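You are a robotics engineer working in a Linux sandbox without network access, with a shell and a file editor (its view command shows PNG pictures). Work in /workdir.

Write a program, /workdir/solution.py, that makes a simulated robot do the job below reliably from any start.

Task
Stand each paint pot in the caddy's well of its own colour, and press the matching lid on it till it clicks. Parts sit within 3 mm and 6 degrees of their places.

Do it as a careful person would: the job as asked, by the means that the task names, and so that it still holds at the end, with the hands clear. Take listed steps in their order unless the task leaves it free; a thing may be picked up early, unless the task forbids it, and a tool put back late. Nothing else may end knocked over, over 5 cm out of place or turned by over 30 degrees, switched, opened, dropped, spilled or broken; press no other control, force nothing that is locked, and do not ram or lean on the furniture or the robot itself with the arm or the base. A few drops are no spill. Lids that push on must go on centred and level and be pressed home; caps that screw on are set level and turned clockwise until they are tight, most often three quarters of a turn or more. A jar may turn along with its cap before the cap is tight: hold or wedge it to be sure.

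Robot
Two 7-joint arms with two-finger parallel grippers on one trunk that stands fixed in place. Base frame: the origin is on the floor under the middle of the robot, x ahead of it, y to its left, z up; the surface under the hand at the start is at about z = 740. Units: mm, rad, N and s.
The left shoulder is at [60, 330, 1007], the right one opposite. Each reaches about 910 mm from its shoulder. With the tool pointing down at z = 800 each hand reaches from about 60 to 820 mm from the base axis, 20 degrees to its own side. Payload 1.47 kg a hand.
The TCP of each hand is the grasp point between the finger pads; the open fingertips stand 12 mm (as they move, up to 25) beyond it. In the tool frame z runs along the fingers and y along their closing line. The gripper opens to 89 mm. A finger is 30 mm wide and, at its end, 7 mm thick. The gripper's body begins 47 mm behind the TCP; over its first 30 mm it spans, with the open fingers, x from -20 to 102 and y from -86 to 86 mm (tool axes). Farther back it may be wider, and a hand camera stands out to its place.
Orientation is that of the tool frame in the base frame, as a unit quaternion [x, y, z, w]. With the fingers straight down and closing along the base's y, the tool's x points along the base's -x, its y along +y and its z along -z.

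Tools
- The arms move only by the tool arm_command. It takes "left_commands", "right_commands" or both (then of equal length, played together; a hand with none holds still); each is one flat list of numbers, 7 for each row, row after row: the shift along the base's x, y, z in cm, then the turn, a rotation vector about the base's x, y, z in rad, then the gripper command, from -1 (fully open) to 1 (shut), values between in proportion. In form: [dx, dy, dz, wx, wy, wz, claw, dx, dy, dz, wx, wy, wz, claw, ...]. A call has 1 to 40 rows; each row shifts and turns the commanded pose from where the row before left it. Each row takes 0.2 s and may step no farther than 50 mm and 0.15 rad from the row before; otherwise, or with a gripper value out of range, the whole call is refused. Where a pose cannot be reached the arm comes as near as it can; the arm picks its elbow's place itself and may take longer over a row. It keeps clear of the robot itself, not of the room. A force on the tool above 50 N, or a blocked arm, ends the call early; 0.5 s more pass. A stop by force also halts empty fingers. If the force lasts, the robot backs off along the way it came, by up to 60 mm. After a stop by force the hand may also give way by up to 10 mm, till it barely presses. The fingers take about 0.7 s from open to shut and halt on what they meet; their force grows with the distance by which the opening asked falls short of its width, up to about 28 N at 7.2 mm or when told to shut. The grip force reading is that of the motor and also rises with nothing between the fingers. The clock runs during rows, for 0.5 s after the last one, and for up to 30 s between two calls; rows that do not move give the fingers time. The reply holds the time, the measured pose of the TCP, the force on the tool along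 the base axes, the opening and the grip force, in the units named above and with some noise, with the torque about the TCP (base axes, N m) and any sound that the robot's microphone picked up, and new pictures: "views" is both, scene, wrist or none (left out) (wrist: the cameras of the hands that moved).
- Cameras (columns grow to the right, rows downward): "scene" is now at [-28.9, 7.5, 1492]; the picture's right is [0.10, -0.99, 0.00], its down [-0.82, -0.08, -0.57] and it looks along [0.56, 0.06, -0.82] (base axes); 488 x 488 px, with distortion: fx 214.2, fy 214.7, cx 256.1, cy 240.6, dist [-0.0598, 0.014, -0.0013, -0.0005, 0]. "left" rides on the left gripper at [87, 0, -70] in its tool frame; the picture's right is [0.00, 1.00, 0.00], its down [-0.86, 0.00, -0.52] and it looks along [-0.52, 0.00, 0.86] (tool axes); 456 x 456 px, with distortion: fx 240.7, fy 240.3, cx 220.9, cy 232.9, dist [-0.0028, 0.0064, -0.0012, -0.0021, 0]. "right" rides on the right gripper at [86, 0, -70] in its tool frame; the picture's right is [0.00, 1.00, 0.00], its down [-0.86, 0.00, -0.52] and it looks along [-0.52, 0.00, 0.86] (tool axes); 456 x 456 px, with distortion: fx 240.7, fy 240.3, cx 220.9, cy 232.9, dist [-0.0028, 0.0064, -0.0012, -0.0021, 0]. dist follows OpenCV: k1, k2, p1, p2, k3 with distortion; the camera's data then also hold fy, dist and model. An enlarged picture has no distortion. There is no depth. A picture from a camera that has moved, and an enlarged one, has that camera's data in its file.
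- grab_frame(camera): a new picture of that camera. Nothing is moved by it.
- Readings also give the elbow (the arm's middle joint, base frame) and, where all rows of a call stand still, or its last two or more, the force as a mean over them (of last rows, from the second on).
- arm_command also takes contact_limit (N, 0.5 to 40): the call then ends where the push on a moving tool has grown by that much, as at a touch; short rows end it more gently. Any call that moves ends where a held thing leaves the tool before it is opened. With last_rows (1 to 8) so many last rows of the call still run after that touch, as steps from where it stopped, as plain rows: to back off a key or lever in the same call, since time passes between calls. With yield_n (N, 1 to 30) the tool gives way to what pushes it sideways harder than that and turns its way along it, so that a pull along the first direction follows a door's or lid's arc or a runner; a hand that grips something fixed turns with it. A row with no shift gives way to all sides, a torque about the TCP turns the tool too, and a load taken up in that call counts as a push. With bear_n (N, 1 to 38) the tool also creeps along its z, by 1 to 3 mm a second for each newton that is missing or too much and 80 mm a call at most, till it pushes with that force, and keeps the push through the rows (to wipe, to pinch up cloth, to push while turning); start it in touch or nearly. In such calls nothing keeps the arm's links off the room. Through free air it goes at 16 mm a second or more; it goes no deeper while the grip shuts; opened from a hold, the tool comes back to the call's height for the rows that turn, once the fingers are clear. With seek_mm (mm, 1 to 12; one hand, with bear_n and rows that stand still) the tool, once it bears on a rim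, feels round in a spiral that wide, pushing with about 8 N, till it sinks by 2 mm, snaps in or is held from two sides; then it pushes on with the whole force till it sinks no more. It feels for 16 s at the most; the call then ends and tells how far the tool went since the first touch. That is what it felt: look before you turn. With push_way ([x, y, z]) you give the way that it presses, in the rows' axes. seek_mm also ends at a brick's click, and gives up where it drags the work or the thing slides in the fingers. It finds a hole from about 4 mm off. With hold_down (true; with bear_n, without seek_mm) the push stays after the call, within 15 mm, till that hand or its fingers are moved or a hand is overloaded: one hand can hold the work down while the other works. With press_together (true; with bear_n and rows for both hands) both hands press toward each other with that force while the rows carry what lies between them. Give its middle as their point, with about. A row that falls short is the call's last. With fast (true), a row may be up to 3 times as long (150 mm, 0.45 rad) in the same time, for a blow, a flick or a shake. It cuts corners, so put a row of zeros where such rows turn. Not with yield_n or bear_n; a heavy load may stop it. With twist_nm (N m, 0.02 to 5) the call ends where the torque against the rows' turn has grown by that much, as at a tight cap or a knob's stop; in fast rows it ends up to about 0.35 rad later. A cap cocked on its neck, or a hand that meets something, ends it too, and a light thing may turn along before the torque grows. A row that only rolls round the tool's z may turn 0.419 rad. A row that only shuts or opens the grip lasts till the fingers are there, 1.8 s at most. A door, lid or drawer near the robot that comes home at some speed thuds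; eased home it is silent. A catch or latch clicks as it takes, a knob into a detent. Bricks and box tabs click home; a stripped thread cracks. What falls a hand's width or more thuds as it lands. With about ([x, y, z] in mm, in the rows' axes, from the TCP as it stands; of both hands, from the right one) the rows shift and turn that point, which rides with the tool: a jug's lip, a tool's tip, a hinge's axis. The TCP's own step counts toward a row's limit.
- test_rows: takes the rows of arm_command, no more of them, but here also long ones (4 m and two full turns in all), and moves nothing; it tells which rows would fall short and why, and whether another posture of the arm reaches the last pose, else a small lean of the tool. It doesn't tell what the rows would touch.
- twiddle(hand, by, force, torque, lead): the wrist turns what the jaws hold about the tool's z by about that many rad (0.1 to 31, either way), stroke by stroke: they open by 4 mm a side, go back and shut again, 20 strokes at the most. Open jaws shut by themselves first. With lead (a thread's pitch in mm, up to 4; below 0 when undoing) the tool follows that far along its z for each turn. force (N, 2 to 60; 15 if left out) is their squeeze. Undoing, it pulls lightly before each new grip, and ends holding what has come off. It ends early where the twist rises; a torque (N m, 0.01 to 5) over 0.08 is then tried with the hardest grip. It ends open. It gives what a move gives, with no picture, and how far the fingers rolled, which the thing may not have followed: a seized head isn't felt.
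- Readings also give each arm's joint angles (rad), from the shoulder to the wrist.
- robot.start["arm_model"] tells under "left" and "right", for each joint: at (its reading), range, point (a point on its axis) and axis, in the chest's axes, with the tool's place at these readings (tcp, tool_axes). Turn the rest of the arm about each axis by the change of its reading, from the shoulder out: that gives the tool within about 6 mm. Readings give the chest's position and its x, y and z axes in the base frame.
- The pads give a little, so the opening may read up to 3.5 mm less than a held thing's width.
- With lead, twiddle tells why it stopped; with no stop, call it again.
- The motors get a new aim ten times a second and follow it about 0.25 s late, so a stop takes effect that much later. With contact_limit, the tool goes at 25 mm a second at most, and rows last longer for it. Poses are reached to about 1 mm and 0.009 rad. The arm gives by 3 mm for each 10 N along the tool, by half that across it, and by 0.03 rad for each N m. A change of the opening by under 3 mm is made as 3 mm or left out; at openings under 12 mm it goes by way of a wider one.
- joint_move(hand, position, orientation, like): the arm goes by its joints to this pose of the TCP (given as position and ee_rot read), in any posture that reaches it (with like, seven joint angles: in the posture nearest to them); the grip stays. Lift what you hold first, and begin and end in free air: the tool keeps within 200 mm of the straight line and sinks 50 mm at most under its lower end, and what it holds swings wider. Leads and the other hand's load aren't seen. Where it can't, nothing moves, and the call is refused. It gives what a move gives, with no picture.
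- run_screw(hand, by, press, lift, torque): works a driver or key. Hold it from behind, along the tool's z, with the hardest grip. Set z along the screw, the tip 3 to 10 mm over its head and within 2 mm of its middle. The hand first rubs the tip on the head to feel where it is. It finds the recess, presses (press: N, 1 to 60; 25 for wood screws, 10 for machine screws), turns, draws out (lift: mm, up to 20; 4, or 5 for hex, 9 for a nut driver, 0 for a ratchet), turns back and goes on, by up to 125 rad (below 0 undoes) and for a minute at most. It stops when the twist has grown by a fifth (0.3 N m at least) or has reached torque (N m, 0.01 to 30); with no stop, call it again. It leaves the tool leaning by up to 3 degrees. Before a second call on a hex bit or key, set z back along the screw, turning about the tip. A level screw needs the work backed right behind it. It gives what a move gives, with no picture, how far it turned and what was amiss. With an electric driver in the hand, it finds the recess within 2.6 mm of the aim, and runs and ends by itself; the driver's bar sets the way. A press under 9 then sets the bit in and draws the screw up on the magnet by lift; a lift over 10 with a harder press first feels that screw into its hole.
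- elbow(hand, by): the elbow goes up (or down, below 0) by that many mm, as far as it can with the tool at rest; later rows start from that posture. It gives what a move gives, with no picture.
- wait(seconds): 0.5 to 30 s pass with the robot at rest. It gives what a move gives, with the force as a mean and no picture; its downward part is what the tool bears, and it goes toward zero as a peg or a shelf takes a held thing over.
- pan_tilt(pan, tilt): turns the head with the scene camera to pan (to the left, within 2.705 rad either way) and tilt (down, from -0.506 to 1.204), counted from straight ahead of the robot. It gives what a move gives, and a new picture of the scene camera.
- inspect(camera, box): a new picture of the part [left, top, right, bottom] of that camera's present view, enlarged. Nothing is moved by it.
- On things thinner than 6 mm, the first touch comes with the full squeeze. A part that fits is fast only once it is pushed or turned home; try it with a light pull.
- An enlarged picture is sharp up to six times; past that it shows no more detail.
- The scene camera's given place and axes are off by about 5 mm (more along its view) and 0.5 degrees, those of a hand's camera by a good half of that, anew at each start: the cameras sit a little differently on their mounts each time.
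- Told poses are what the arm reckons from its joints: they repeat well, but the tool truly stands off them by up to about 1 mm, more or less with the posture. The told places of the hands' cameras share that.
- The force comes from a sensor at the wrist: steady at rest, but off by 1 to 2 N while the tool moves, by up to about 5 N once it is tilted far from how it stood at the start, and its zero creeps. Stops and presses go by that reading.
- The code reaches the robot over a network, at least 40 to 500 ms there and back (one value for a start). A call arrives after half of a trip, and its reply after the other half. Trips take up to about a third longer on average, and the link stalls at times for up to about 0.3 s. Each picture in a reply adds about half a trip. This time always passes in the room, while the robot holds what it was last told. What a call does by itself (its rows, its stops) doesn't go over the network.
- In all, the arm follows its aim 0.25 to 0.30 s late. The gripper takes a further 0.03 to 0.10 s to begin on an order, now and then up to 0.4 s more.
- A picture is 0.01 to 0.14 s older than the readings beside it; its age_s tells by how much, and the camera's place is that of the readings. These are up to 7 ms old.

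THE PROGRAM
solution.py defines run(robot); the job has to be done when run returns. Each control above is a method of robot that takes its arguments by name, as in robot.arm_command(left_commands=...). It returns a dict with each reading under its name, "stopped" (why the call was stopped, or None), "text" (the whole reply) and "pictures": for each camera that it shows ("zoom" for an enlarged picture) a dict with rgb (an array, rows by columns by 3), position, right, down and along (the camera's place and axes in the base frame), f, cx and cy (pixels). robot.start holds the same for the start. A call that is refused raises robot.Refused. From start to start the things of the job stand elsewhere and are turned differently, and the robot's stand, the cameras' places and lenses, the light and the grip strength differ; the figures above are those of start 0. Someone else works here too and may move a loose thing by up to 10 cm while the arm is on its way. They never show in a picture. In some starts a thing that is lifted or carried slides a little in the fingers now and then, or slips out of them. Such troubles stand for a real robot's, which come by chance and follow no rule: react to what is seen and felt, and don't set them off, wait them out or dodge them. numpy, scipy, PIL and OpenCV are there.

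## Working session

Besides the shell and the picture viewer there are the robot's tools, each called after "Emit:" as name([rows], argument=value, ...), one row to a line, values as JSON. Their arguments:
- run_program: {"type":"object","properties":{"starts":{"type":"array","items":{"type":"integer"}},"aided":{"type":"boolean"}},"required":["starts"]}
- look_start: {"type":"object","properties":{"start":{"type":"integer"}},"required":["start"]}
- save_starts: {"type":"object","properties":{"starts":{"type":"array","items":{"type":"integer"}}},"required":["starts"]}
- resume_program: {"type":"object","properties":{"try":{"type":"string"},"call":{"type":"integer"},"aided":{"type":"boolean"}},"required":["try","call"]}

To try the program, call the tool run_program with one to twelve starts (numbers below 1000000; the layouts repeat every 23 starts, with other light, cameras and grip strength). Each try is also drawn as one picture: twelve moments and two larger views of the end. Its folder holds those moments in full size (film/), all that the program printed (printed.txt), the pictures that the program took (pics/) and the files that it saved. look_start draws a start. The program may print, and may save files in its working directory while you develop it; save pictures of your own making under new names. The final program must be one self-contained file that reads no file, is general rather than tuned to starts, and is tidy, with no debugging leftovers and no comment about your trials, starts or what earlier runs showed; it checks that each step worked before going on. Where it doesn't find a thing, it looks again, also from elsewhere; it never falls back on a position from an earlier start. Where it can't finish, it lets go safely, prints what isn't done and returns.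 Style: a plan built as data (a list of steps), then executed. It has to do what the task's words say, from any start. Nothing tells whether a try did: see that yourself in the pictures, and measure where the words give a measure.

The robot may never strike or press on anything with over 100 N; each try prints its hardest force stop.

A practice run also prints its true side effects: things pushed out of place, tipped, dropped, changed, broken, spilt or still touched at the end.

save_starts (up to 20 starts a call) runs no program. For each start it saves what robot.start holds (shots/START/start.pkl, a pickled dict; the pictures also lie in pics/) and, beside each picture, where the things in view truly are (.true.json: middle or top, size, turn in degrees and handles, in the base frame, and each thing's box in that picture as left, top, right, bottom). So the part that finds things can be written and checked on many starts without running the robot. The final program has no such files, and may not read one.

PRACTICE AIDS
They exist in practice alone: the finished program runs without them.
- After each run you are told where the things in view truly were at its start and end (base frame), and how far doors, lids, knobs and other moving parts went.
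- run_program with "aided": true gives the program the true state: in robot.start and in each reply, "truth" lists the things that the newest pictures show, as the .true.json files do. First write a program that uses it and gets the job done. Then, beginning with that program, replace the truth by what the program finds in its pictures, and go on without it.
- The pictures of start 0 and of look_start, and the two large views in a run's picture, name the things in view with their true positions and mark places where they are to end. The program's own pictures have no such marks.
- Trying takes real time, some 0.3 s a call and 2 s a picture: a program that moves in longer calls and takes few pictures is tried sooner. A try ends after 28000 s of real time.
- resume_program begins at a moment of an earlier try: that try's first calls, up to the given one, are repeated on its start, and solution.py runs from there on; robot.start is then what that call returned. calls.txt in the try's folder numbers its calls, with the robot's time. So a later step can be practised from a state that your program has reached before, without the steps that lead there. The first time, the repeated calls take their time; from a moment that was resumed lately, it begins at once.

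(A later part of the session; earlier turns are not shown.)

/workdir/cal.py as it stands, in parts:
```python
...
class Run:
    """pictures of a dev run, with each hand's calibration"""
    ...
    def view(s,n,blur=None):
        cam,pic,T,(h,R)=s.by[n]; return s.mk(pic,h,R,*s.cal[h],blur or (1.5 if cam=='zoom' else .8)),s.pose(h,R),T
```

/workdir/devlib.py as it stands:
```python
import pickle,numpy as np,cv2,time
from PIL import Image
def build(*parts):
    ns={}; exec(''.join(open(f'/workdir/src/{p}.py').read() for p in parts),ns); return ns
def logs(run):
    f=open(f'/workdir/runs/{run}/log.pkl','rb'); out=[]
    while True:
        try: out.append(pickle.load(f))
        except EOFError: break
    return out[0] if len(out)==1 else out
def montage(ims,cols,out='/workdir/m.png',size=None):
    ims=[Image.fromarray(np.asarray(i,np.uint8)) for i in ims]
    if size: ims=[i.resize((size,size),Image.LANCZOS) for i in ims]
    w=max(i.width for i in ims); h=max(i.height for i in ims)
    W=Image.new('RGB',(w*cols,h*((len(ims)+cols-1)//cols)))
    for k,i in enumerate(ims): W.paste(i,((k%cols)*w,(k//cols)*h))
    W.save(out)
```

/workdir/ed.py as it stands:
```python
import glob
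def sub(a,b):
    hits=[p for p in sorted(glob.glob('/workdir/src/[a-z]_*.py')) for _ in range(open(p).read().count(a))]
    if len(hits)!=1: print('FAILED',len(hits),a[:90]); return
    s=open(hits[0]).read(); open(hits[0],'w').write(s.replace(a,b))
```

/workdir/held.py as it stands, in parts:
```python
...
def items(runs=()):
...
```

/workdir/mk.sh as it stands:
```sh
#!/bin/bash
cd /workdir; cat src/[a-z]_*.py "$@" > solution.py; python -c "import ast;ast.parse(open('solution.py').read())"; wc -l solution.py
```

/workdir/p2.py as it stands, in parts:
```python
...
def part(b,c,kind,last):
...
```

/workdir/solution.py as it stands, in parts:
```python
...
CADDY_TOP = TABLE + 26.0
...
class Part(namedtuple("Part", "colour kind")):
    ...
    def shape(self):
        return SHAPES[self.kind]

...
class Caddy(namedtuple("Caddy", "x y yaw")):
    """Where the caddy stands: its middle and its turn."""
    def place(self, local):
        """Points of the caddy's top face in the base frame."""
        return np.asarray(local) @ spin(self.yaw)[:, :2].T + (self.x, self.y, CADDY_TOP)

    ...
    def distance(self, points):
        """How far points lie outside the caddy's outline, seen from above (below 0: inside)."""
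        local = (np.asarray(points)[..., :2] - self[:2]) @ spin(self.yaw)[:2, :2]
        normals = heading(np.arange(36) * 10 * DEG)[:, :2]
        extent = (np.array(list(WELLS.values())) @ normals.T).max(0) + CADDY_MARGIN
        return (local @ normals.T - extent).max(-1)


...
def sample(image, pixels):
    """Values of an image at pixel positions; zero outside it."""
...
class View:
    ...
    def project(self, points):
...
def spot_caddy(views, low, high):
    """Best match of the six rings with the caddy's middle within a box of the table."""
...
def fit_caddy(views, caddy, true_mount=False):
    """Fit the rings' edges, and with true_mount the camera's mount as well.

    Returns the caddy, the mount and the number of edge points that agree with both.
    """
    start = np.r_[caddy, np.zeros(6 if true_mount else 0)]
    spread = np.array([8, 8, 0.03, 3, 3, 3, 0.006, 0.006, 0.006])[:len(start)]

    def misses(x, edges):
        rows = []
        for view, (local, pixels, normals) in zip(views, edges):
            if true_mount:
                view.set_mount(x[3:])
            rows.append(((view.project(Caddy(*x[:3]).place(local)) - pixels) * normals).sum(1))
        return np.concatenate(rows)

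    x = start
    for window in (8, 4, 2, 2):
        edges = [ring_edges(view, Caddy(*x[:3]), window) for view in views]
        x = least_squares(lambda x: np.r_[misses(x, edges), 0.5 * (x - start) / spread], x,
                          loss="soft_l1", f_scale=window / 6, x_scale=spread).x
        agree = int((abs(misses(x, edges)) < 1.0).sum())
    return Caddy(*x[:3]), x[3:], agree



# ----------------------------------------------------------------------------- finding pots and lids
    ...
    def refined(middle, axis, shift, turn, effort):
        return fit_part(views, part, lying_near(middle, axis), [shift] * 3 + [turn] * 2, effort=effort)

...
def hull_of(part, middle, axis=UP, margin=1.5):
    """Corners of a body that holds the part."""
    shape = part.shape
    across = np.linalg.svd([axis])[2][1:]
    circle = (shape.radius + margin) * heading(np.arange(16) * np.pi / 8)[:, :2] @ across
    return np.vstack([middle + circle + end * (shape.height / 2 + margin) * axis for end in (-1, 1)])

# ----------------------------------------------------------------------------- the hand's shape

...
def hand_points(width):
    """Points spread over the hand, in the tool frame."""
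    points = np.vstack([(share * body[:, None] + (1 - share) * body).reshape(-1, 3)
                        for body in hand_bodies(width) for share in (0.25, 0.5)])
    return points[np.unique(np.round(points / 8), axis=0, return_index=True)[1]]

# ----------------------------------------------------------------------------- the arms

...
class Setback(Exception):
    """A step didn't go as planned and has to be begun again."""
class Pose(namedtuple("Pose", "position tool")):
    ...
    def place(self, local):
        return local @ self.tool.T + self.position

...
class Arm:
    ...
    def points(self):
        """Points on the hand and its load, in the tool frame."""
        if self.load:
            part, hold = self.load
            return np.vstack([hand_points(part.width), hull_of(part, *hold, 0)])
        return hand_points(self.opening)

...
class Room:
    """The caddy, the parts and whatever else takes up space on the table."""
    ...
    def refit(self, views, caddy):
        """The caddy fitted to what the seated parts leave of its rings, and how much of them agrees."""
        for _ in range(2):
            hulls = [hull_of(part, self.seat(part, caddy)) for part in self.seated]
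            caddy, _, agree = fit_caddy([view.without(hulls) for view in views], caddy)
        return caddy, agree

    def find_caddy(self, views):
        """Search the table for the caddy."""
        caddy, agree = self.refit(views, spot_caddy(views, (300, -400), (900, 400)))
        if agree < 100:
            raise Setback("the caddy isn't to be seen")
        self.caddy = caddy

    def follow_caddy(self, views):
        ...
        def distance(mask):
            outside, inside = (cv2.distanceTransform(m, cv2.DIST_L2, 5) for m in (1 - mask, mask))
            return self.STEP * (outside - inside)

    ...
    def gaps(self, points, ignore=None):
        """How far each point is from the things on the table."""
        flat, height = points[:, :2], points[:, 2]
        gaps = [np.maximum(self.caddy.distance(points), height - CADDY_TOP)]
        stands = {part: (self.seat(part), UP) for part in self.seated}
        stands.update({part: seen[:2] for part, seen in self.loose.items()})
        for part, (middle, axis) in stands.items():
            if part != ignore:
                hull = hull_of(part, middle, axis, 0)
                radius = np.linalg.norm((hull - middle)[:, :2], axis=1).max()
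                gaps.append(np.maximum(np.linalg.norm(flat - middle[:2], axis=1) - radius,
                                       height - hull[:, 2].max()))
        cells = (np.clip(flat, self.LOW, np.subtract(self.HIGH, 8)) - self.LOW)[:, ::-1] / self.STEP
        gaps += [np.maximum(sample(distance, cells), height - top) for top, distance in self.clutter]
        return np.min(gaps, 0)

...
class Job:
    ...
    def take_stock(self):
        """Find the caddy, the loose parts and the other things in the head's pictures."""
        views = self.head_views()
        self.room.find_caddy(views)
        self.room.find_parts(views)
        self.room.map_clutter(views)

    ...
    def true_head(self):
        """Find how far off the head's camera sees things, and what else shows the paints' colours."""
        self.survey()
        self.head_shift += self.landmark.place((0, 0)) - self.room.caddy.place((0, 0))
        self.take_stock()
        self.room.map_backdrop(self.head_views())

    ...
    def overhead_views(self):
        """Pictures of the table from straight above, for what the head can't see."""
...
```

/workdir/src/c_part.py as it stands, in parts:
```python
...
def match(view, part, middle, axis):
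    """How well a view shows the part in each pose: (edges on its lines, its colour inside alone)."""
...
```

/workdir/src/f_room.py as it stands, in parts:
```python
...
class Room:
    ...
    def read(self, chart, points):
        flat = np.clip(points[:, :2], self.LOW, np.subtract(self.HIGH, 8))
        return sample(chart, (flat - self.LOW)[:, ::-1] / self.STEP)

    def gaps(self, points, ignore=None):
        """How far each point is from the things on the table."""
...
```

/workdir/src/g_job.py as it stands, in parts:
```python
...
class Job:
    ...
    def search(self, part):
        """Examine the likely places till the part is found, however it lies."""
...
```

View /workdir/m.png

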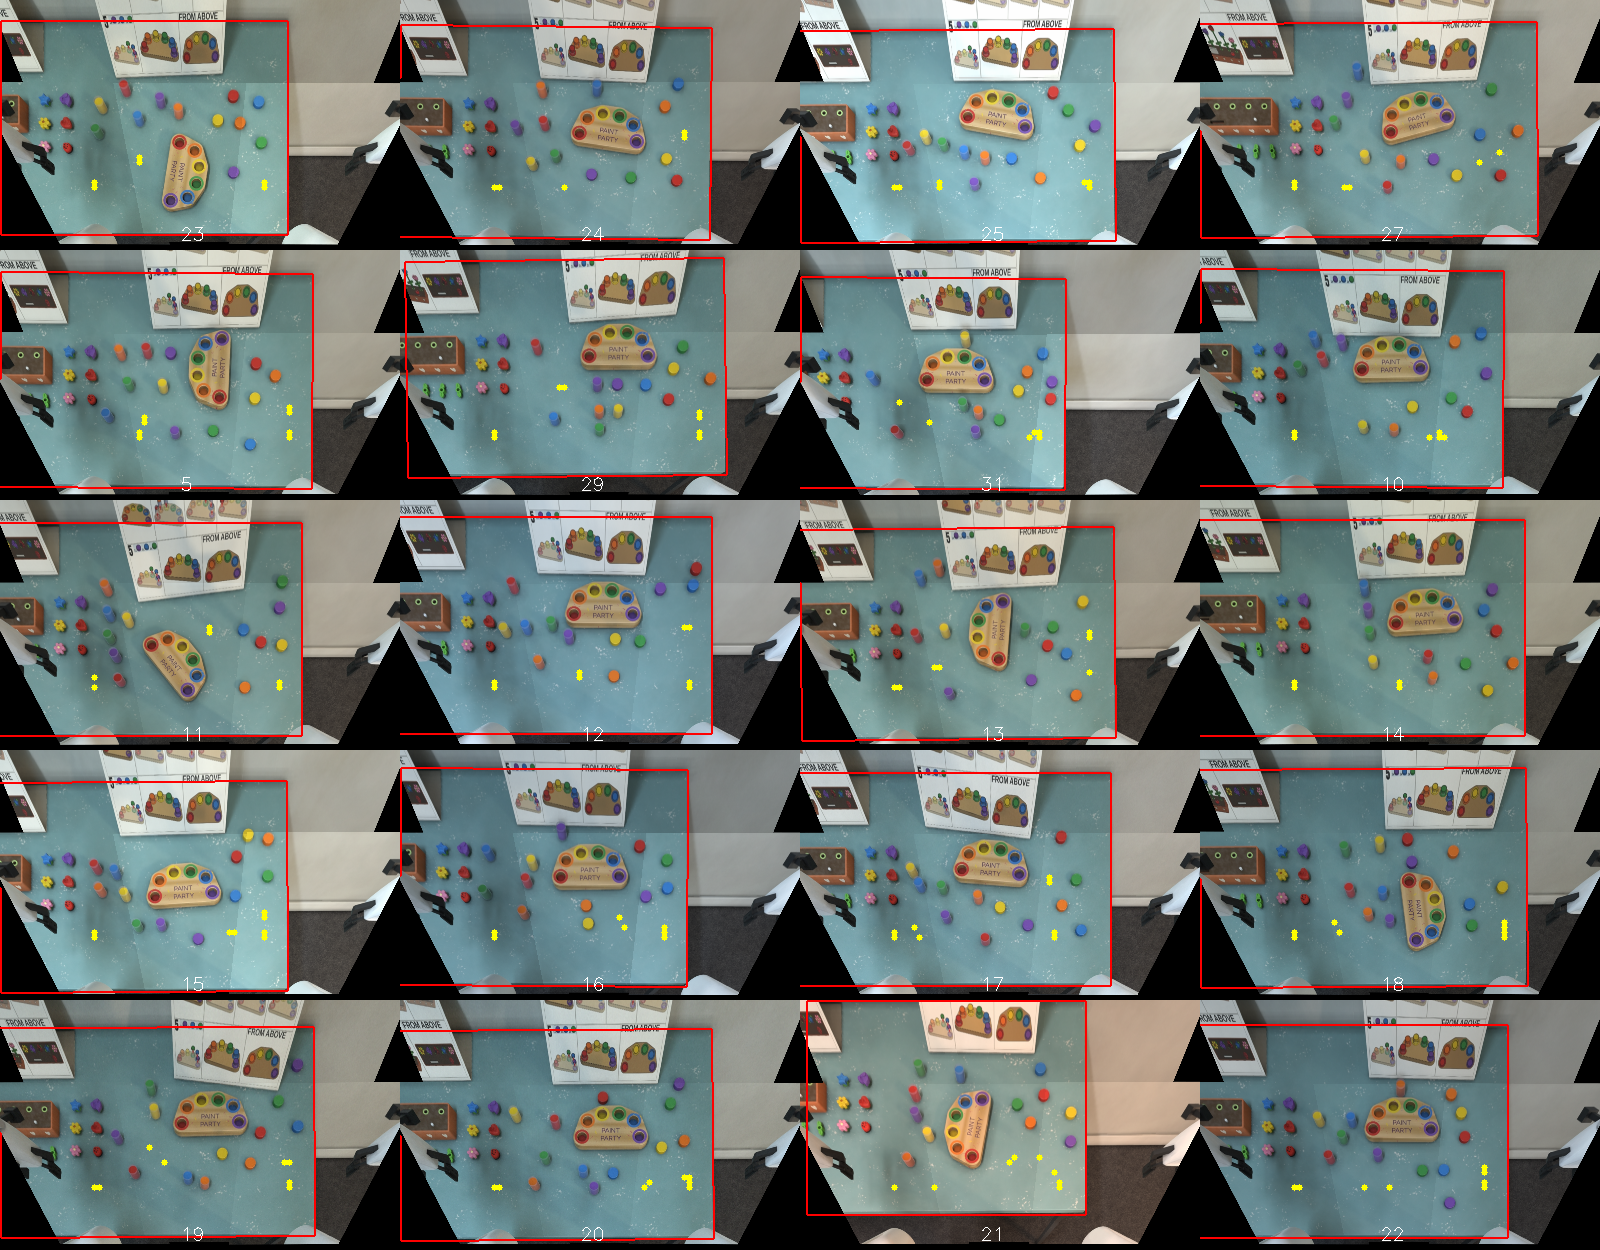

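```bash
cd /workdir; python - <<'E'
from ed import sub
sub('''        merit = np.minimum(self.gaps(grid), 110) - 0.1 * np.linalg.norm(grid - near, axis=1)
''','''        space = np.minimum(self.gaps(grid), self.read(self.brink, grid) - 60)
        merit = np.minimum(space, 110) - 0.1 * np.linalg.norm(grid - near, axis=1)
''')
E
n=$(grep -n "SETBACK something" runs/019_start42/dev.txt | head -1 | cut -d: -f1); sed -n "$((n-10)),$((n+1))p" runs/019_start42/dev.txt | sed -e 's/  */ /g' | cut -c1-170; awk '$1>=858 && $1<=861' runs/019_start27/dev.txt | sed -e 's/  */ /g' | cut -c1-150; grep -h -B3 "SETBACK something" runs/01[457]*/dev.txt | sed -e 's/  */ /g' | cut -c1-130 | head -40
```

```text
58 FIT the orange pot 2 [405.2 -8.2 759. ] lean 0.0 score 1.28 err [1.2 1.8 0. ] 0
59 l a 6 ['contact_limit'] [396.8, -0.4, 812.5] F [0.0, 0.1, 0.6] w 51.5 t 128.7 
60 l a 2 [396.5, -0.5, 812.5] F [-0.1, 0.1, 0.5] w 51.5 t 130.1 
60 FIT the orange pot 2 [404.5 -8.8 759. ] lean 0.0 score 1.24 err [0.5 1.2 0. ] 0
61 l a 6 ['contact_limit'] [396.8, -0.8, 784.3] F [-0.1, 0.3, 0.5] w 51.5 t 132.7 
62 l a 1 [396.6, -0.6, 784.4] F [-0.3, 0.0, 0.6] w 35.3 t 134.5 
63 l a 5 [396.7, -0.6, 848.8] F [0.2, -0.4, -0.3] w 35.3 t 136.5 
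63 INJECT flip the orange pot
65 l a 18 [392.0, -85.3, 896.7] F [-0.8, -0.5, -0.8] w 35.3 t 142.7 
66 l a 14 ['contact_limit'] [393.2, -86.1, 842.0] F [-0.5, -0.3, -0.3] w 35.3 t 146.0 ['left hand out of reach, approached as far as the arm can: row 12 (row 12: the arm 
66 SETBACK something is in the way of the left hand
66 == recover
858 STRAY the purple lid [452. -76. 761.] [451.5 -80. 747.5] slant 176.5 score 1.07 err [-1.5 2. 1.5] 180
858 == choose_turn the purple lid
858 TURN right [27.7 62.7] [-11. -0. 19.8]
860 r a 14 [440.0, -86.0, 829.8] F [-0.2, 2.4, -0.8] w 56.5 t 1932.5 
861 r a 13 ['contact_limit'] [439.6, -85.3, 795.0] F [-0.5, 2.3, -0.6] w 56.5 t 1935.1 ["right hand out of reach, approached as far as the arm can: ro
861 SETBACK something is in the way of the right hand
861 == recover
141 INJECT flip the blue pot
142 l a 18 [555.6, 275.9, 897.4] F [-0.6, 0.0, -0.4] w 35.6 t 333.0 
143 l a 15 ['contact_limit'] [555.2, 276.3, 848.2] F [-0.8, 0.0, 0.6] w 35.6 t 336.3 ['stopped in row 13 (left hand): the force on
143 SETBACK something is in the way of the left hand
--
242 TURN right [45. 12.3] [-11. 0. 23.4]
244 r a 8 [732.1, -58.4, 833.5] F [-0.5, -0.2, 0.8] w 49.9 t 451.7 
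245 r a 13 ['contact_limit'] [732.4, -58.9, 794.2] F [-0.9, 0.2, 1.0] w 49.9 t 454.5 ['stopped in row 11 (right hand): the force o
245 SETBACK something is in the way of the right hand
--
267 TURN right [41.8 12.4] [-11. 0. 23.4]
269 r a 8 [732.2, -59.0, 833.8] F [-0.6, -0.2, 0.6] w 49.9 t 502.6 
270 r a 13 ['contact_limit'] [732.8, -58.5, 793.9] F [-1.3, 0.0, 1.4] w 49.9 t 505.4 ['stopped in row 11 (right hand): the force o
270 SETBACK something is in the way of the right hand
--
292 TURN right [39.3 16.6] [-11. 0. 23.4]
294 r a 8 [731.1, -59.9, 834.0] F [-0.5, -0.3, 1.2] w 49.9 t 559.7 
295 r a 13 ['contact_limit'] [730.5, -61.3, 794.9] F [-1.9, -0.8, 2.8] w 49.9 t 562.5 ['stopped in row 11 (right hand): the force 
295 SETBACK something is in the way of the right hand
--
319 r a 14 [329.7, -478.8, 950.6] F [-0.2, 0.2, 0.5] w 88.9 t 617.4 
321 l a 16 [731.5, -61.0, 834.8] F [-1.3, 0.1, 0.8] w 49.1 t 622.4 
322 l a 13 ['contact_limit'] [730.1, -61.7, 796.9] F [-1.2, -0.2, 1.8] w 49.1 t 624.9 ['stopped in row 10 (left hand): the force o
322 SETBACK something is in the way of the left hand
--
589 r a 2 [877.7, -376.4, 842.8] F [-1.0, -0.1, 1.4] w 58.9 t 1098.8 
589 FIT the purple lid 2 [ 881.9 -378. 746. ] lean 0.0 score 1.06 err [ 0.9 -0. 0. ] 0
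590 r a 11 ['contact_limit'] [877.2, -376.4, 826.0] F [-1.3, 0.1, 1.0] w 58.9 t 1100.7 ['stopped in row 5 (right hand): the force 
590 SETBACK something is in the way of the right hand
```

```bash
cd /workdir; ./mk.sh; sed -n 412p solution.py; python - <<'E'
from ed import sub
sub('''    rim, wall, floor = (np.log(sample(view.rgb, view.project(seen.middle + 6 * out + radius * arc)).sum(-1) + 9)
''','''    face = seen.middle + 6 * out
    rim, wall, floor = (np.log(sample(view.rgb, view.project(face + radius * arc)).sum(-1) + 9)
''')
E
./mk.sh; python lint.py | grep -v unused; ./mk.sh dev_hook.py dev_inject.py; rm -rf src_v3; cp -r src src_v3
```

```text
1384 solution.py
    flipped = refined(seen.middle + (part.shape.foot[1] + part.shape.head[1]) * seen.axis, -seen.axis, 1, 0.05, 0.5)
1385 solution.py
once: ['run', '__str__']
long: [(413, 116)]
attrs? ['append']
1487 solution.py
```

Emit:
run_program(starts=[50,54,65,68,32,30,26], aided=true)

```text
start 50: the program ran to its end; ended at 1471 s after 819 calls; force stops 0; side effects: pc pot orange on the floor; picture: runs/022_start50/film.png
truly, at the start (base frame, mm): paint caddy middle [667.0, -63.0, 753.0], turned -74.0 degrees; red paint pot middle [385.0, 46.0, 759.0], turned 12.0 degrees; orange paint pot middle [483.0, -5.0, 759.0], turned -99.0 degrees; yellow paint pot middle [504.0, 134.0, 759.0], turned -87.0 degrees; green paint pot middle [636.0, 251.0, 759.0], turned -168.0 degrees; blue paint pot middle [836.0, 162.0, 759.0], turned 50.0 degrees; purple paint pot middle [725.0, 203.0, 759.0], turned -68.0 degrees; red pot lid middle [437.0, -400.0, 746.0], turned -83.0 degrees; orange pot lid middle [612.0, -468.0, 746.0], turned -131.0 degrees; yellow pot lid middle [437.0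, -227.0, 746.0], turned 19.0 degrees; green pot lid middle [777.0, -364.0, 746.0], turned 160.0 degrees; blue pot lid middle [598.0, -319.0, 746.0], turned -24.0 degrees; purple pot lid middle [501.0, -135.0, 746.0], turned -174.0 degrees; painted ladybird middle [537.0, 320.0, 750.0], turned -90.0 degrees; red rose head middle [630.0, 321.0, 752.0], turned -90.0 degrees; pink daisy head middle [538.0, 405.0, 751.0], turned -90.0 degrees
truly, at the end (base frame, mm): paint caddy middle [668.0, -63.0, 753.0], turned -74.0 degrees; red paint pot middle [596.0, 33.0, 771.0], turned 26.0 degrees; green paint pot middle [719.0, -84.0, 771.0], turned 167.0 degrees; blue paint pot middle [709.0, -146.0, 771.0], turned 47.0 degrees; purple paint pot middle [655.0, -183.0, 771.0], turned -109.0 degrees; red pot lid middle [596.0, 33.0, 788.0], turned 158.0 degrees; orange pot lid middle [612.0, -468.0, 746.0], turned -131.0 degrees; yellow pot lid middle [702.0, -19.0, 788.0], turned 46.0 degrees; green pot lid middle [719.0, -84.0, 788.0], turned -131.0 degrees; blue pot lid middle [709.0, -146.0, 788.0], turned -166.0 degrees; purple pot lid middle [655.0, -183.0, 788.0], turned 176.0 degrees; leaf pair middle [533.0, 500.0, 746.0], turned 9.0 degrees; pink daisy head middle [538.0, 405.0, 751.0], turned -90.0 degrees; leaf pair middle [533.0, 565.0, 746.0], turned -4.0 degrees; painted ladybird middle [537.0, 320.0, 750.0], turned -90.0 degrees; yellow daisy head middle [628.0, 405.0, 751.0], turned -90.0 degrees
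Setback: injected drop of the orange pot.
Setback: the orange pot isn't to be seen.
Setback: the orange pot isn't to be seen.
Setback: the orange pot isn't to be seen.
Setback: the orange pot isn't to be seen.
Setback: the purple pot doesn't go into its place.
Setback: injected drop of the blue pot.
Setback: injected drop of the red lid.
Setback: injected drop of the blue lid.
Not done: the orange pot isn't in its place; the orange lid isn't in its place; the orange lid isn't pressed on.

start 54: the program ran to its end; ended at 1302 s after 604 calls; force stops 0; side effects: none; picture: runs/022_start54/film.png
truly, at the start (base frame, mm): paint caddy middle [658.0, 180.0, 753.0], turned -90.0 degrees; red paint pot middle [414.0, 411.0, 759.0], turned -106.0 degrees; orange paint pot middle [491.0, 92.0, 759.0], turned 82.0 degrees; yellow paint pot middle [778.0, 145.0, 759.0], turned 106.0 degrees; green paint pot middle [522.0, 152.0, 759.0], turned -94.0 degrees; blue paint pot middle [625.0, 508.0, 759.0], turned 148.0 degrees; purple paint pot middle [415.0, 102.0, 759.0], turned 107.0 degrees; red pot lid middle [555.0, -193.0, 746.0], turned 28.0 degrees; orange pot lid middle [662.0, -99.0, 746.0], turned -150.0 degrees; yellow pot lid middle [585.0, -65.0, 746.0], turned 115.0 degrees; green pot lid middle [470.0, 10.0, 746.0], turned -153.0 degrees; blue pot lid middle [734.0, -161.0, 746.0], turned 7.0 degrees; purple pot lid middle [622.0, -198.0, 746.0], turned 94.0 degrees
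truly, at the end (base frame, mm): paint caddy middle [658.0, 180.0, 753.0], turned -90.0 degrees; red paint pot middle [614.0, 292.0, 771.0], turned -122.0 degrees; green paint pot middle [702.0, 147.0, 771.0], turned -96.0 degrees; blue paint pot middle [677.0, 90.0, 771.0], turned 127.0 degrees; purple paint pot middle [614.0, 69.0, 771.0], turned 49.0 degrees; red pot lid middle [614.0, 292.0, 788.0], turned 49.0 degrees; orange pot lid middle [676.0, 270.0, 788.0], turned -135.0 degrees; yellow pot lid middle [702.0, 213.0, 788.0], turned 133.0 degrees; green pot lid middle [702.0, 147.0, 788.0], turned -101.0 degrees; blue pot lid middle [677.0, 90.0, 788.0], turned 27.0 degrees; purple pot lid middle [614.0, 69.0, 788.0], turned -98.0 degrees; painted ladybird middle [537.0, 620.0, 750.0], turned -90.0 degrees; red rose head middle [630.0, 621.0, 752.0], turned -90.0 degrees; yellow daisy head middle [628.0, 705.0, 751.0], turned -90.0 degrees
Setback: injected drop of the purple pot.
Setback: the purple pot doesn't go into its place.
Setback: injected drop of the blue pot.
Setback: injected drop of the red lid.
Setback: injected drop of the purple lid.
All pots stand in their wells, lids clicked on.

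start 65: the program ran to its end; ended at 919 s after 515 calls; force stops 0; side effects: none; picture: runs/022_start65/film.png
truly, at the start (base frame, mm): paint caddy middle [681.0, -30.0, 753.0], turned -89.0 degrees; red paint pot middle [448.0, 269.0, 759.0], turned 15.0 degrees; orange paint pot middle [404.0, -10.0, 759.0], turned 146.0 degrees; yellow paint pot middle [690.0, 189.0, 759.0], turned -107.0 degrees; green paint pot middle [783.0, 205.0, 759.0], turned 68.0 degrees; blue paint pot middle [425.0, 57.0, 759.0], turned 39.0 degrees; purple paint pot middle [588.0, 338.0, 759.0], turned -61.0 degrees; red pot lid middle [612.0, -231.0, 746.0], turned -58.0 degrees; orange pot lid middle [489.0, -191.0, 746.0], turned 112.0 degrees; yellow pot lid middle [528.0, -79.0, 746.0], turned -37.0 degrees; green pot lid middle [737.0, -303.0, 746.0], turned 62.0 degrees; blue pot lid middle [635.0, -380.0, 746.0], turned -147.0 degrees; purple pot lid middle [881.0, -378.0, 746.0], turned -135.0 degrees; painted ladybird middle [537.0, 420.0, 750.0], turned -90.0 degrees; red rose head middle [630.0, 421.0, 752.0], turned -90.0 degrees
truly, at the end (base frame, mm): paint caddy middle [681.0, -30.0, 753.0], turned -89.0 degrees; red paint pot middle [635.0, 80.0, 771.0], turned -168.0 degrees; orange paint pot middle [698.0, 61.0, 771.0], turned 168.0 degrees; yellow paint pot middle [724.0, 4.0, 771.0], turned -122.0 degrees; green paint pot middle [726.0, -62.0, 771.0], turned 55.0 degrees; blue paint pot middle [702.0, -120.0, 771.0], turned 6.0 degrees; purple paint pot middle [640.0, -143.0, 771.0], turned -101.0 degrees; red pot lid middle [635.0, 80.0, 788.0], turned -32.0 degrees; orange pot lid middle [698.0, 61.0, 788.0], turned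 141.0 degrees; yellow pot lid middle [724.0, 4.0, 788.0], turned -163.0 degrees; green pot lid middle [726.0, -62.0, 788.0], turned 111.0 degrees; blue pot lid middle [702.0, -120.0, 788.0], turned -124.0 degrees; purple pot lid middle [640.0, -143.0, 788.0], turned -163.0 degrees; pink daisy head middle [538.0, 505.0, 751.0], turned -90.0 degrees; painted ladybird middle [537.0, 420.0, 750.0], turned -90.0 degrees; leaf pair middle [533.0, 600.0, 746.0], turned 9.0 degrees
Setback: injected drop of the red pot.
Setback: injected drop of the green pot.
Setback: injected drop of the yellow lid.
Setback: injected drop of the purple lid.
All pots stand in their wells, lids clicked on.

start 68: the program ran to its end; ended at 1071 s after 621 calls; force stops 0; side effects: none; picture: runs/022_start68/film.png
truly, at the start (base frame, mm): paint caddy middle [658.0, -20.0, 753.0], turned -90.0 degrees; red paint pot middle [507.0, 264.0, 759.0], turned 160.0 degrees; orange paint pot middle [778.0, -15.0, 759.0], turned -10.0 degrees; yellow paint pot middle [656.0, 305.0, 759.0], turned 134.0 degrees; green paint pot middle [587.0, 213.0, 759.0], turned -158.0 degrees; blue paint pot middle [654.0, 178.0, 759.0], turned 49.0 degrees; purple paint pot middle [516.0, 75.0, 759.0], turned 133.0 degrees; red pot lid middle [598.0, -270.0, 746.0], turned -175.0 degrees; orange pot lid middle [767.0, -217.0, 746.0], turned 77.0 degrees; yellow pot lid middle [693.0, -256.0, 746.0], turned -139.0 degrees; green pot lid middle [463.0, -101.0, 746.0], turned 15.0 degrees; blue pot lid middle [466.0, -186.0, 746.0], turned -89.0 degrees; purple pot lid middle [335.0, -210.0, 746.0], turned 138.0 degrees; painted ladybird middle [537.0, 420.0, 750.0], turned -90.0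 degrees; red rose head middle [630.0, 421.0, 752.0], turned -90.0 degrees; pink daisy head middle [538.0, 505.0, 751.0], turned -90.0 degrees
truly, at the end (base frame, mm): paint caddy middle [658.0, -20.0, 753.0], turned -90.0 degrees; red paint pot middle [614.0, 92.0, 771.0], turned -124.0 degrees; green paint pot middle [702.0, -53.0, 771.0], turned -178.0 degrees; blue paint pot middle [676.0, -110.0, 771.0], turned 27.0 degrees; purple paint pot middle [614.0, -132.0, 771.0], turned 111.0 degrees; red pot lid middle [614.0, 92.0, 788.0], turned -159.0 degrees; orange pot lid middle [676.0, 70.0, 788.0], turned 133.0 degrees; yellow pot lid middle [702.0, 13.0, 788.0], turned -117.0 degrees; green pot lid middle [702.0, -53.0, 788.0], turned -10.0 degrees; blue pot lid middle [676.0, -110.0, 788.0], turned -89.0 degrees; purple pot lid middle [614.0, -132.0, 788.0], turned 133.0 degrees; pink daisy head middle [538.0, 505.0, 751.0], turned -90.0 degrees; painted ladybird middle [537.0, 420.0, 750.0], turned -90.0 degrees; leaf pair middle [533.0, 600.0, 746.0], turned 9.0 degrees; yellow daisy head middle [628.0, 505.0, 751.0], turned -90.0 degrees; red rose head middle [630.0, 421.0, 752.0], turned -90.0 degrees
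Setback: injected drop of the orange pot.
Setback: the orange pot doesn't go into its place.
Setback: injected drop of the red pot.
Setback: injected drop of the purple lid.
Setback: injected drop of the green lid.
All pots stand in their wells, lids clicked on.

start 32: the program ran to its end; ended at 1226 s after 633 calls; force stops 0; side effects: none; picture: runs/022_start32/film.png
truly, at the start (base frame, mm): paint caddy middle [671.0, 31.0, 753.0], turned -173.0 degrees; red paint pot middle [386.0, 169.0, 759.0], turned 95.0 degrees; orange paint pot middle [464.0, 41.0, 759.0], turned -92.0 degrees; yellow paint pot middle [685.0, 311.0, 759.0], turned -118.0 degrees; green paint pot middle [737.0, 200.0, 759.0], turned -96.0 degrees; blue paint pot middle [834.0, 280.0, 759.0], turned -70.0 degrees; purple paint pot middle [478.0, 205.0, 759.0], turned 97.0 degrees; red pot lid middle [752.0, -272.0, 746.0], turned 94.0 degrees; orange pot lid middle [502.0, -192.0, 746.0], turned -49.0 degrees; yellow pot lid middle [580.0, -119.0, 746.0], turned 91.0 degrees; green pot lid middle [718.0, -124.0, 746.0], turned -105.0 degrees; blue pot lid middle [649.0, -212.0, 746.0], turned -145.0 degrees; purple pot lid middle [571.0, -271.0, 746.0], turned -94.0 degrees; painted ladybird middle [587.0, 470.0, 750.0], turned -90.0 degrees; red rose head middle [680.0, 471.0, 752.0], turned -90.0 degrees; pink daisy head middle [588.0, 555.0, 751.0], turned -90.0 degrees
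truly, at the end (base frame, mm): paint caddy middle [671.0, 31.0, 753.0], turned -173.0 degrees; red paint pot middle [777.0, 89.0, 771.0], turned 133.0 degrees; orange paint pot middle [763.0, 24.0, 771.0], turned -111.0 degrees; yellow paint pot middle [709.0, -8.0, 771.0], turned 96.0 degrees; green paint pot middle [643.0, -17.0, 771.0], turned -116.0 degrees; blue paint pot middle [584.0, 2.0, 771.0], turned -99.0 degrees; purple paint pot middle [554.0, 61.0, 771.0], turned 84.0 degrees; red pot lid middle [777.0, 89.0, 788.0], turned 119.0 degrees; orange pot lid middle [763.0, 24.0, 788.0], turned -22.0 degrees; yellow pot lid middle [709.0, -8.0, 788.0], turned 103.0 degrees; green pot lid middle [643.0, -17.0, 788.0], turned -95.0 degrees; blue pot lid middle [584.0, 2.0, 788.0], turned -139.0 degrees; purple pot lid middle [554.0, 61.0, 788.0], turned -49.0 degrees; painted ladybird middle [587.0, 470.0, 750.0], turned -90.0 degrees; pink daisy head middle [588.0, 555.0, 751.0], turned -90.0 degrees; leaf pair middle [583.0, 650.0, 746.0], turned 9.0 degrees
Setback: injected drop of the yellow pot.
Setback: injected drop of the orange pot.
Setback: injected drop of the purple lid.
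Setback: injected drop of the blue lid.
Setback: the blue lid isn't where it was.
All pots stand in their wells, lids clicked on.

start 30: the program ran to its end; ended at 1059 s after 508 calls; force stops 0; side effects: none; picture: runs/022_start30/film.png
truly, at the start (base frame, mm): paint caddy middle [611.0, 120.0, 753.0], turned -87.0 degrees; red paint pot middle [792.0, 409.0, 759.0], turned -79.0 degrees; orange paint pot middle [383.0, 185.0, 759.0], turned 40.0 degrees; yellow paint pot middle [771.0, 344.0, 759.0], turned 64.0 degrees; green paint pot middle [449.0, 159.0, 759.0], turned 140.0 degrees; blue paint pot middle [585.0, 314.0, 759.0], turned 62.0 degrees; purple paint pot middle [736.0, 204.0, 759.0], turned -86.0 degrees; red pot lid middle [777.0, -77.0, 746.0], turned 156.0 degrees; orange pot lid middle [539.0, -148.0, 746.0], turned -106.0 degrees; yellow pot lid middle [465.0, 30.0, 746.0], turned 166.0 degrees; green pot lid middle [445.0, -127.0, 746.0], turned -169.0 degrees; blue pot lid middle [604.0, -182.0, 746.0], turned 88.0 degrees; purple pot lid middle [468.0, -267.0, 746.0], turned 175.0 degrees; painted ladybird middle [537.0, 520.0, 750.0], turned -90.0 degrees
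truly, at the end (base frame, mm): paint caddy middle [611.0, 120.0, 753.0], turned -87.0 degrees; red paint pot middle [562.0, 229.0, 771.0], turned -95.0 degrees; orange paint pot middle [625.0, 211.0, 771.0], turned 53.0 degrees; yellow paint pot middle [654.0, 155.0, 771.0], turned -18.0 degrees; green paint pot middle [657.0, 89.0, 771.0], turned 142.0 degrees; blue paint pot middle [633.0, 30.0, 771.0], turned 35.0 degrees; purple paint pot middle [572.0, 6.0, 771.0], turned -99.0 degrees; red pot lid middle [562.0, 229.0, 788.0], turned -175.0 degrees; orange pot lid middle [625.0, 211.0, 788.0], turned -73.0 degrees; yellow pot lid middle [654.0, 155.0, 788.0], turned 101.0 degrees; green pot lid middle [657.0, 89.0, 788.0], turned 160.0 degrees; blue pot lid middle [633.0, 30.0, 788.0], turned 105.0 degrees; purple pot lid middle [572.0, 6.0, 788.0], turned -155.0 degrees; painted ladybird middle [537.0, 520.0, 750.0], turned -90.0 degrees; pink daisy head middle [538.0, 605.0, 751.0], turned -90.0 degrees; red rose head middle [630.0, 521.0, 752.0], turned -90.0 degrees
Setback: injected drop of the yellow pot.
Setback: injected drop of the purple pot.
Setback: injected drop of the yellow lid.
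Setback: injected drop of the green lid.
All pots stand in their wells, lids clicked on.

start 26: the program ran to its end; ended at 1013 s after 593 calls; force stops 0; side effects: none; picture: runs/022_start26/film.png
truly, at the start (base frame, mm): paint caddy middle [705.0, -16.0, 753.0], turned -86.0 degrees; red paint pot middle [509.0, 81.0, 759.0], turned 164.0 degrees; orange paint pot middle [589.0, 186.0, 759.0], turned -135.0 degrees; yellow paint pot middle [665.0, 219.0, 759.0], turned 5.0 degrees; green paint pot middle [473.0, -19.0, 759.0], turned -48.0 degrees; blue paint pot middle [447.0, 180.0, 759.0], turned -180.0 degrees; purple paint pot middle [474.0, 284.0, 759.0], turned -72.0 degrees; red pot lid middle [675.0, -254.0, 746.0], turned -87.0 degrees; orange pot lid middle [757.0, -213.0, 746.0], turned -30.0 degrees; yellow pot lid middle [533.0, -301.0, 746.0], turned 47.0 degrees; green pot lid middle [558.0, -179.0, 746.0], turned -127.0 degrees; blue pot lid middle [568.0, -28.0, 746.0], turned 133.0 degrees; purple pot lid middle [591.0, -375.0, 746.0], turned 59.0 degrees; painted ladybird middle [537.0, 420.0, 750.0], turned -90.0 degrees; red rose head middle [630.0, 421.0, 752.0], turned -90.0 degrees; pink daisy head middle [538.0, 505.0, 751.0], turned -90.0 degrees
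truly, at the end (base frame, mm): paint caddy middle [705.0, -16.0, 753.0], turned -86.0 degrees; yellow paint pot middle [747.0, 20.0, 771.0], turned 51.0 degrees; green paint pot middle [752.0, -45.0, 771.0], turned -61.0 degrees; blue paint pot middle [730.0, -104.0, 771.0], turned 146.0 degrees; purple paint pot middle [671.0, -131.0, 771.0], turned -106.0 degrees; red pot lid middle [653.0, 92.0, 788.0], turned -59.0 degrees; orange pot lid middle [717.0, 75.0, 788.0], turned -24.0 degrees; yellow pot lid middle [747.0, 20.0, 788.0], turned 71.0 degrees; green pot lid middle [752.0, -45.0, 788.0], turned -129.0 degrees; blue pot lid middle [730.0, -104.0, 788.0], turned 126.0 degrees; purple pot lid middle [671.0, -131.0, 788.0], turned 26.0 degrees; pink daisy head middle [538.0, 505.0, 751.0], turned -90.0 degrees; painted ladybird middle [537.0, 420.0, 750.0], turned -90.0 degrees; leaf pair middle [533.0, 600.0, 746.0], turned 9.0 degrees; yellow daisy head middle [628.0, 505.0, 751.0], turned -90.0 degrees; red rose head middle [630.0, 421.0, 752.0], turned -90.0 degrees
Setback: the yellow pot isn't where it was.
Setback: injected drop of the orange pot.
Setback: something is in the way of the left hand.
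Setback: the purple lid slipped out of the fingers.
Setback: injected drop of the blue lid.
Setback: injected drop of the green lid.
All pots stand in their wells, lids clicked on.
```

```bash
cd /workdir; grep -A3 "INJECT.*orange pot" runs/022_start50/dev.txt | sed -e 's/  */ /g' | cut -c1-130 | head -5; for r in 022_start50 022_start54 022_start68; do echo "## $r"; for n in $(grep -n "SETBACK.*go into" runs/$r/dev.txt | cut -d: -f1); do sed -n "$((n-24)),$((n))p" runs/$r/dev.txt | grep -E "FIT|CADDY|SHORT|INJECT|SETBACK|GRIP|since|STOCK" | sed -e 's/  */ /g' | cut -c1-120 | uniq | tail -5; done; done; echo; for r in 022_start32 022_start26; do for n in $(grep -nE "SETBACK.*(where it was|in the way|slipped)" runs/$r/dev.txt | cut -d: -f1); do sed -n "$((n-3)),$((n))p" runs/$r/dev.txt | sed -e 's/  */ /g' | cut -c1-150; echo; done; done
```

```text
65 INJECT drop the orange pot
67 l a 4 [557.4, 44.0, 844.8] F [-0.2, 0.5, -0.4] w 35.6 t 117.0 
68 l a 1 [557.3, 44.0, 845.4] F [-0.1, 0.5, 0.0] w 49.3 t 118.0 
68 SETBACK injected drop of the orange pot
## 022_start50
392 GRIP left 25
395 FIT the purple pot 2 [725.1 203.6 759. ] lean 0.0 score 1.08 err [0.1 0.6 0. ] 0
397 FIT the purple pot 2 [725.2 203.7 759. ] lean 0.0 score 1.09 err [0.2 0.7 0. ] 0
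400 INJECT caddy 41.44216373092211
400 SETBACK the purple pot doesn't go into its place
## 022_start54
148 GRIP right 0
154 FIT the purple pot 2 [439.2 137.9 759. ] lean 0.0 score 1.13 err [ 0.2 -0.1 0. ] 0
156 FIT the purple pot 2 [439.3 138.5 759. ] lean 0.0 score 1.14 err [0.3 0.5 0. ] 0
159 INJECT caddy 67.3186318404457
159 SETBACK the purple pot doesn't go into its place
## 022_start68
117 GRIP left 0
120 FIT the orange pot 2 [401.2 22. 759. ] lean 0.0 score 0.98 err [1.2 1. 0. ] 0
122 FIT the orange pot 2 [400.5 21.7 759. ] lean 0.0 score 0.88 err [0.5 0.7 0. ] 0
125 INJECT caddy 50.17507710531663
125 SETBACK the orange pot doesn't go into its place

532 r a 11 ['contact_limit'] [540.1, -136.0, 784.9] F [0.0, -0.1, 0.2] w 58.8 t 1044.7 
533 r a 2 [540.4, -136.4, 785.0] F [-0.1, -0.3, 0.0] w 58.8 t 1045.9 
533 FIT the blue lid 2 [ 557.8 -127.1 746. ] lean 0.0 score 0.13 err [-34.2 64.9 0. ] 0
533 SETBACK the blue lid isn't where it was

40 l a 10 [662.1, 221.7, 842.6] F [1.0, -1.0, -1.3] w 52.0 t 76.1 
41 l a 2 [661.3, 221.9, 841.7] F [1.2, -0.6, -0.9] w 52.0 t 77.8 
41 FIT the yellow pot 2 [674.6 224.9 759. ] lean 0.0 score 0.10 err [30.6 71.9 0. ] 0
41 SETBACK the yellow pot isn't where it was

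166 INJECT lie the red pot
168 l a 10 [565.6, 233.9, 851.2] F [3.2, -2.1, -2.2] w 35.6 t 302.1 
169 l a 15 ['contact_limit'] [566.0, 235.1, 787.6] F [3.8, -2.6, -0.8] w 35.6 t 305.8 ['stopped in row 15 (left hand): the force on the tool changed b
169 SETBACK something is in the way of the left hand

366 r a 1 [591.0, -375.9, 765.2] F [0.7, -0.3, 0.0] w 42.4 t 633.7 
367 r a 5 [591.2, -375.4, 830.0] F [0.5, -0.1, 0.0] w 42.4 t 635.3 
369 r a 10 [608.1, -287.1, 829.1] F [0.4, -0.1, 0.0] w 0.0 t 636.9 ['stopped in row 4 (right hand): the held thing left the tool; the commanded pose i
369 SETBACK the purple lid slipped out of the fingers
```

```bash
cd /workdir; cat > t28.py <<'E'
# how far injected drops travel
from devlib import *
import re,glob
res={'pot':[],'lid':[]}
for d in sorted(glob.glob('runs/01[579]_*')+glob.glob('runs/022_*')):
    L=open(d+'/dev.txt').read().split('\n')
    for i,l in enumerate(L):
        m=re.match(r'(\d+) INJECT (\w+) the (\w+) (\w+)',l)
        if not m: continue
        pos=None;tr=None
        for q in L[i+1:i+12]:
            k=re.search(r' [lr] a \d+ .*?\[([-\d., ]+)\] F',q)
            if k: pos=np.array(k[1].split(','),float)
            if 'SETBACK' in q: break
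        for q in L[i+1:]:
            k=re.match(r'\d+ STRAY the %s %s \[.*?\] \[(.*?)\].*err \[(.*?)\] (\d+)'%(m[3],m[4]),q)
            if k: tr=np.array(k[1].split(),float)-np.array(k[2].split(),float); break
        if tr is not None and pos is not None: res[m[4]].append((m[2],int(np.linalg.norm((tr-pos)[:2])),int(tr[2]),int(k[3])))
for k,v in res.items():
    for mode in('drop','lie','flip'):
        A=sorted(x[1:] for x in v if x[0]==mode)
        if A: print(k,mode,len(A),' '.join('%d%s'%(a[0],'F' if a[1]<700 else '') for a in A))
E
python t28.py; grep -h "slipped" runs/0*/dev.txt | wc -l; grep -c "== pass\|TURN" runs/022_*/dev.txt; grep -h SHORT runs/022_*/dev.txt | awk '{print int($3+100.5)-100}' | sort -n | uniq -c | tr '\n' ';'; grep -c bear_n runs/022_*/dev.txt
```

```text
pot drop 27 0 0 0 1 1 1 2 4 4 9 14 14 21 34 35 47 72 83 89 91 96 98 112 150 166 169F 410F
pot lie 18 1 4 5 6 6 7 7 9 20 25 28 38 39 47 50 51 51 52
pot flip 9 25 53 57 69 89 164 171 206 505
lid drop 40 0 0 0 0 0 1 1 1 1 1 1 2 2 2 2 2 3 3 3 3 3 3 3 4 4 4 7 8 14 19 25 44 47 50 52 57 57 63 74 94
lid flip 13 8 10 10 15 17 22 74 77 80 83 85 122 599F
6
runs/022_start26/dev.txt:3
runs/022_start30/dev.txt:2
runs/022_start32/dev.txt:4
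runs/022_start50/dev.txt:2
runs/022_start54/dev.txt:4
runs/022_start65/dev.txt:2
runs/022_start68/dev.txt:4
      7 -1;     76 0;     23 1;      1 2;runs/022_start26/dev.txt:0
runs/022_start30/dev.txt:0
runs/022_start32/dev.txt:0
runs/022_start50/dev.txt:0
runs/022_start54/dev.txt:0
runs/022_start65/dev.txt:0
runs/022_start68/dev.txt:0
```

```bash
cd /workdir; export OMP_NUM_THREADS=1 OPENBLAS_NUM_THREADS=1; python - <<'E'
from ed import sub
sub('''        """Search the table for the caddy."""
        caddy, agree = self.refit(views, spot_caddy(views, (300, -400), (900, 400)))
        if agree < 100:
            raise Setback("the caddy isn't to be seen")
        self.caddy = caddy
''','''        """Search the table for the caddy; tells whether it was found."""
        caddy, agree = self.refit(views, spot_caddy(views, (300, -400), (900, 400)))
        if agree < 100:
            return False
        self.caddy = caddy
        return True
''')
sub('''        self.room.find_caddy(views)
''','''        if not (self.room.find_caddy(views) or self.room.find_caddy(self.overhead_views())):
            raise Setback("the caddy isn't to be seen")
''')
sub('''        gaps = [np.maximum(self.caddy.distance(points), height - CADDY_TOP)]
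''','''        gaps = [np.maximum(self.caddy.distance(points) if self.caddy else 0, height - CADDY_TOP)]
''')
sub('''        self.head_shift += self.landmark.place((0, 0)) - self.room.caddy.place((0, 0))
        self.take_stock()
''','''        if self.landmark:
            self.head_shift += self.landmark.place((0, 0)) - self.room.caddy.place((0, 0))
            self.take_stock()
''')
sub('''    flipped = refined(seen.middle + (part.shape.foot[1] + part.shape.head[1]) * seen.axis, -seen.axis, 1, 0.05, 0.5)
''','''    lopsided = part.shape.foot[1] + part.shape.head[1]
    flipped = refined(seen.middle + lopsided * seen.axis, -seen.axis, 1, 0.05, 0.5)
''')
sub('''    return Caddy(*x[:3]), x[3:], agree


''','''    return Caddy(*x[:3]), x[3:], agree

''')
sub('''    return points[np.unique(np.round(points / 8), axis=0, return_index=True)[1]]
''','''    return points[np.unique(np.round(points / 8), axis=0, return_index=True)[1]]

''')
sub('''    return np.vstack([middle + circle + end * (shape.height / 2 + margin) * axis for end in (-1, 1)])
''','''    return np.vstack([middle + circle + end * (shape.height / 2 + margin) * axis for end in (-1, 1)])

''')
E
./mk.sh; python lint.py | grep -v unused; grep -n -B3 -A2 "^# -----" solution.py | grep -vE "^[0-9]+-[^ ]*\S" | cut -c1-40 | tr '\n' '|' | cut -c1-1500; echo
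cat > t29.py <<'E'
from cal import *
for run in('019_start42','019_start45','019_start27','022_start50','019_start31'):
    R=Run(run); ks=[k for k in R.by if R.by[k][0] in('left','right') and abs(R.by[k][3][1][R.by[k][0]+'_position'][2]-1000)<3 and abs(R.by[k][3][1][R.by[k][0]+'_position'][0]-520)<3][:3]
    for h in R.cal: R.cal[h]=(R.cal[h][0],np.zeros(6))
    V=[R.view(k)[0] for k in ks]; room=Room(); print(run,ks,room.gaps(np.array([[500,0,900.]])),room.refit(V,spot_caddy(V,(300,-400),(900,400))),R.by[ks[0]][2]['paint caddy']['centre'])
E
python t29.py
```

```text
1390 solution.py
once: ['run', '__str__']
long: []
attrs? ['append']
19-|20:# -----------------------------------|21-|--|101-        return (local @ normals.T - |102-|103-|104:# ----------------------------------|105-|--|202-    return np.max([sample(v.masks[na|203-|204-|205:# ----------------------------------|206-|--|281-    return Caddy(*x[:3]), x[3:], agr|282-|283-|284:# ----------------------------------|285-|--|445-    return np.vstack([middle + circl|446-|447-|448:# ----------------------------------|449-|--|488-    return points[np.unique(np.round|489-|490-|491:# ----------------------------------|492-|--|758-        self.go(start.raised(25), st|759-|760-|761:# ----------------------------------|762-|--|926-        return grid[np.argsort(-meri|927-|928-|929:# ----------------------------------|930-|

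019_start42 [467, 470, 476] [134.] (Caddy(x=np.float64(681.5976371510375), y=np.float64(-31.627101677744033), yaw=np.float64(4.732467785912689)), 427) [681.0, -30.0, 753.0]
019_start45 [233, 236, 242] [134.] (Caddy(x=np.float64(661.3166039187965), y=np.float64(-16.75095051131058), yaw=np.float64(4.686925859214817)), 538) [656.0, -20.0, 753.0]
019_start27 [113, 116, 122] [134.] (Caddy(x=np.float64(661.9089135325727), y=np.float64(-68.8486815459336), yaw=np.float64(4.981647126267935)), 382) [664.0, -69.0, 753.0]
022_start50 [114, 117, 122] [134.] (Caddy(x=np.float64(669.4722284869107), y=np.float64(-60.00706589151021), yaw=np.float64(4.9820350373521745)), 564) [667.0, -63.0, 753.0]
019_start31 [419, 422, 427] [134.] (Caddy(x=np.float64(659.3097008044718), y=np.float64(178.91822284770865), yaw=np.float64(4.716274194729496)), 256) [658.0, 180.0, 753.0]
```

```bash
cd /workdir; rm -rf src_v4; cp -r src src_v4; cp solution.py final_a.py; grep -ciE "truth|pickle|open\(|debug|inject" solution.py
```

```text
0
```

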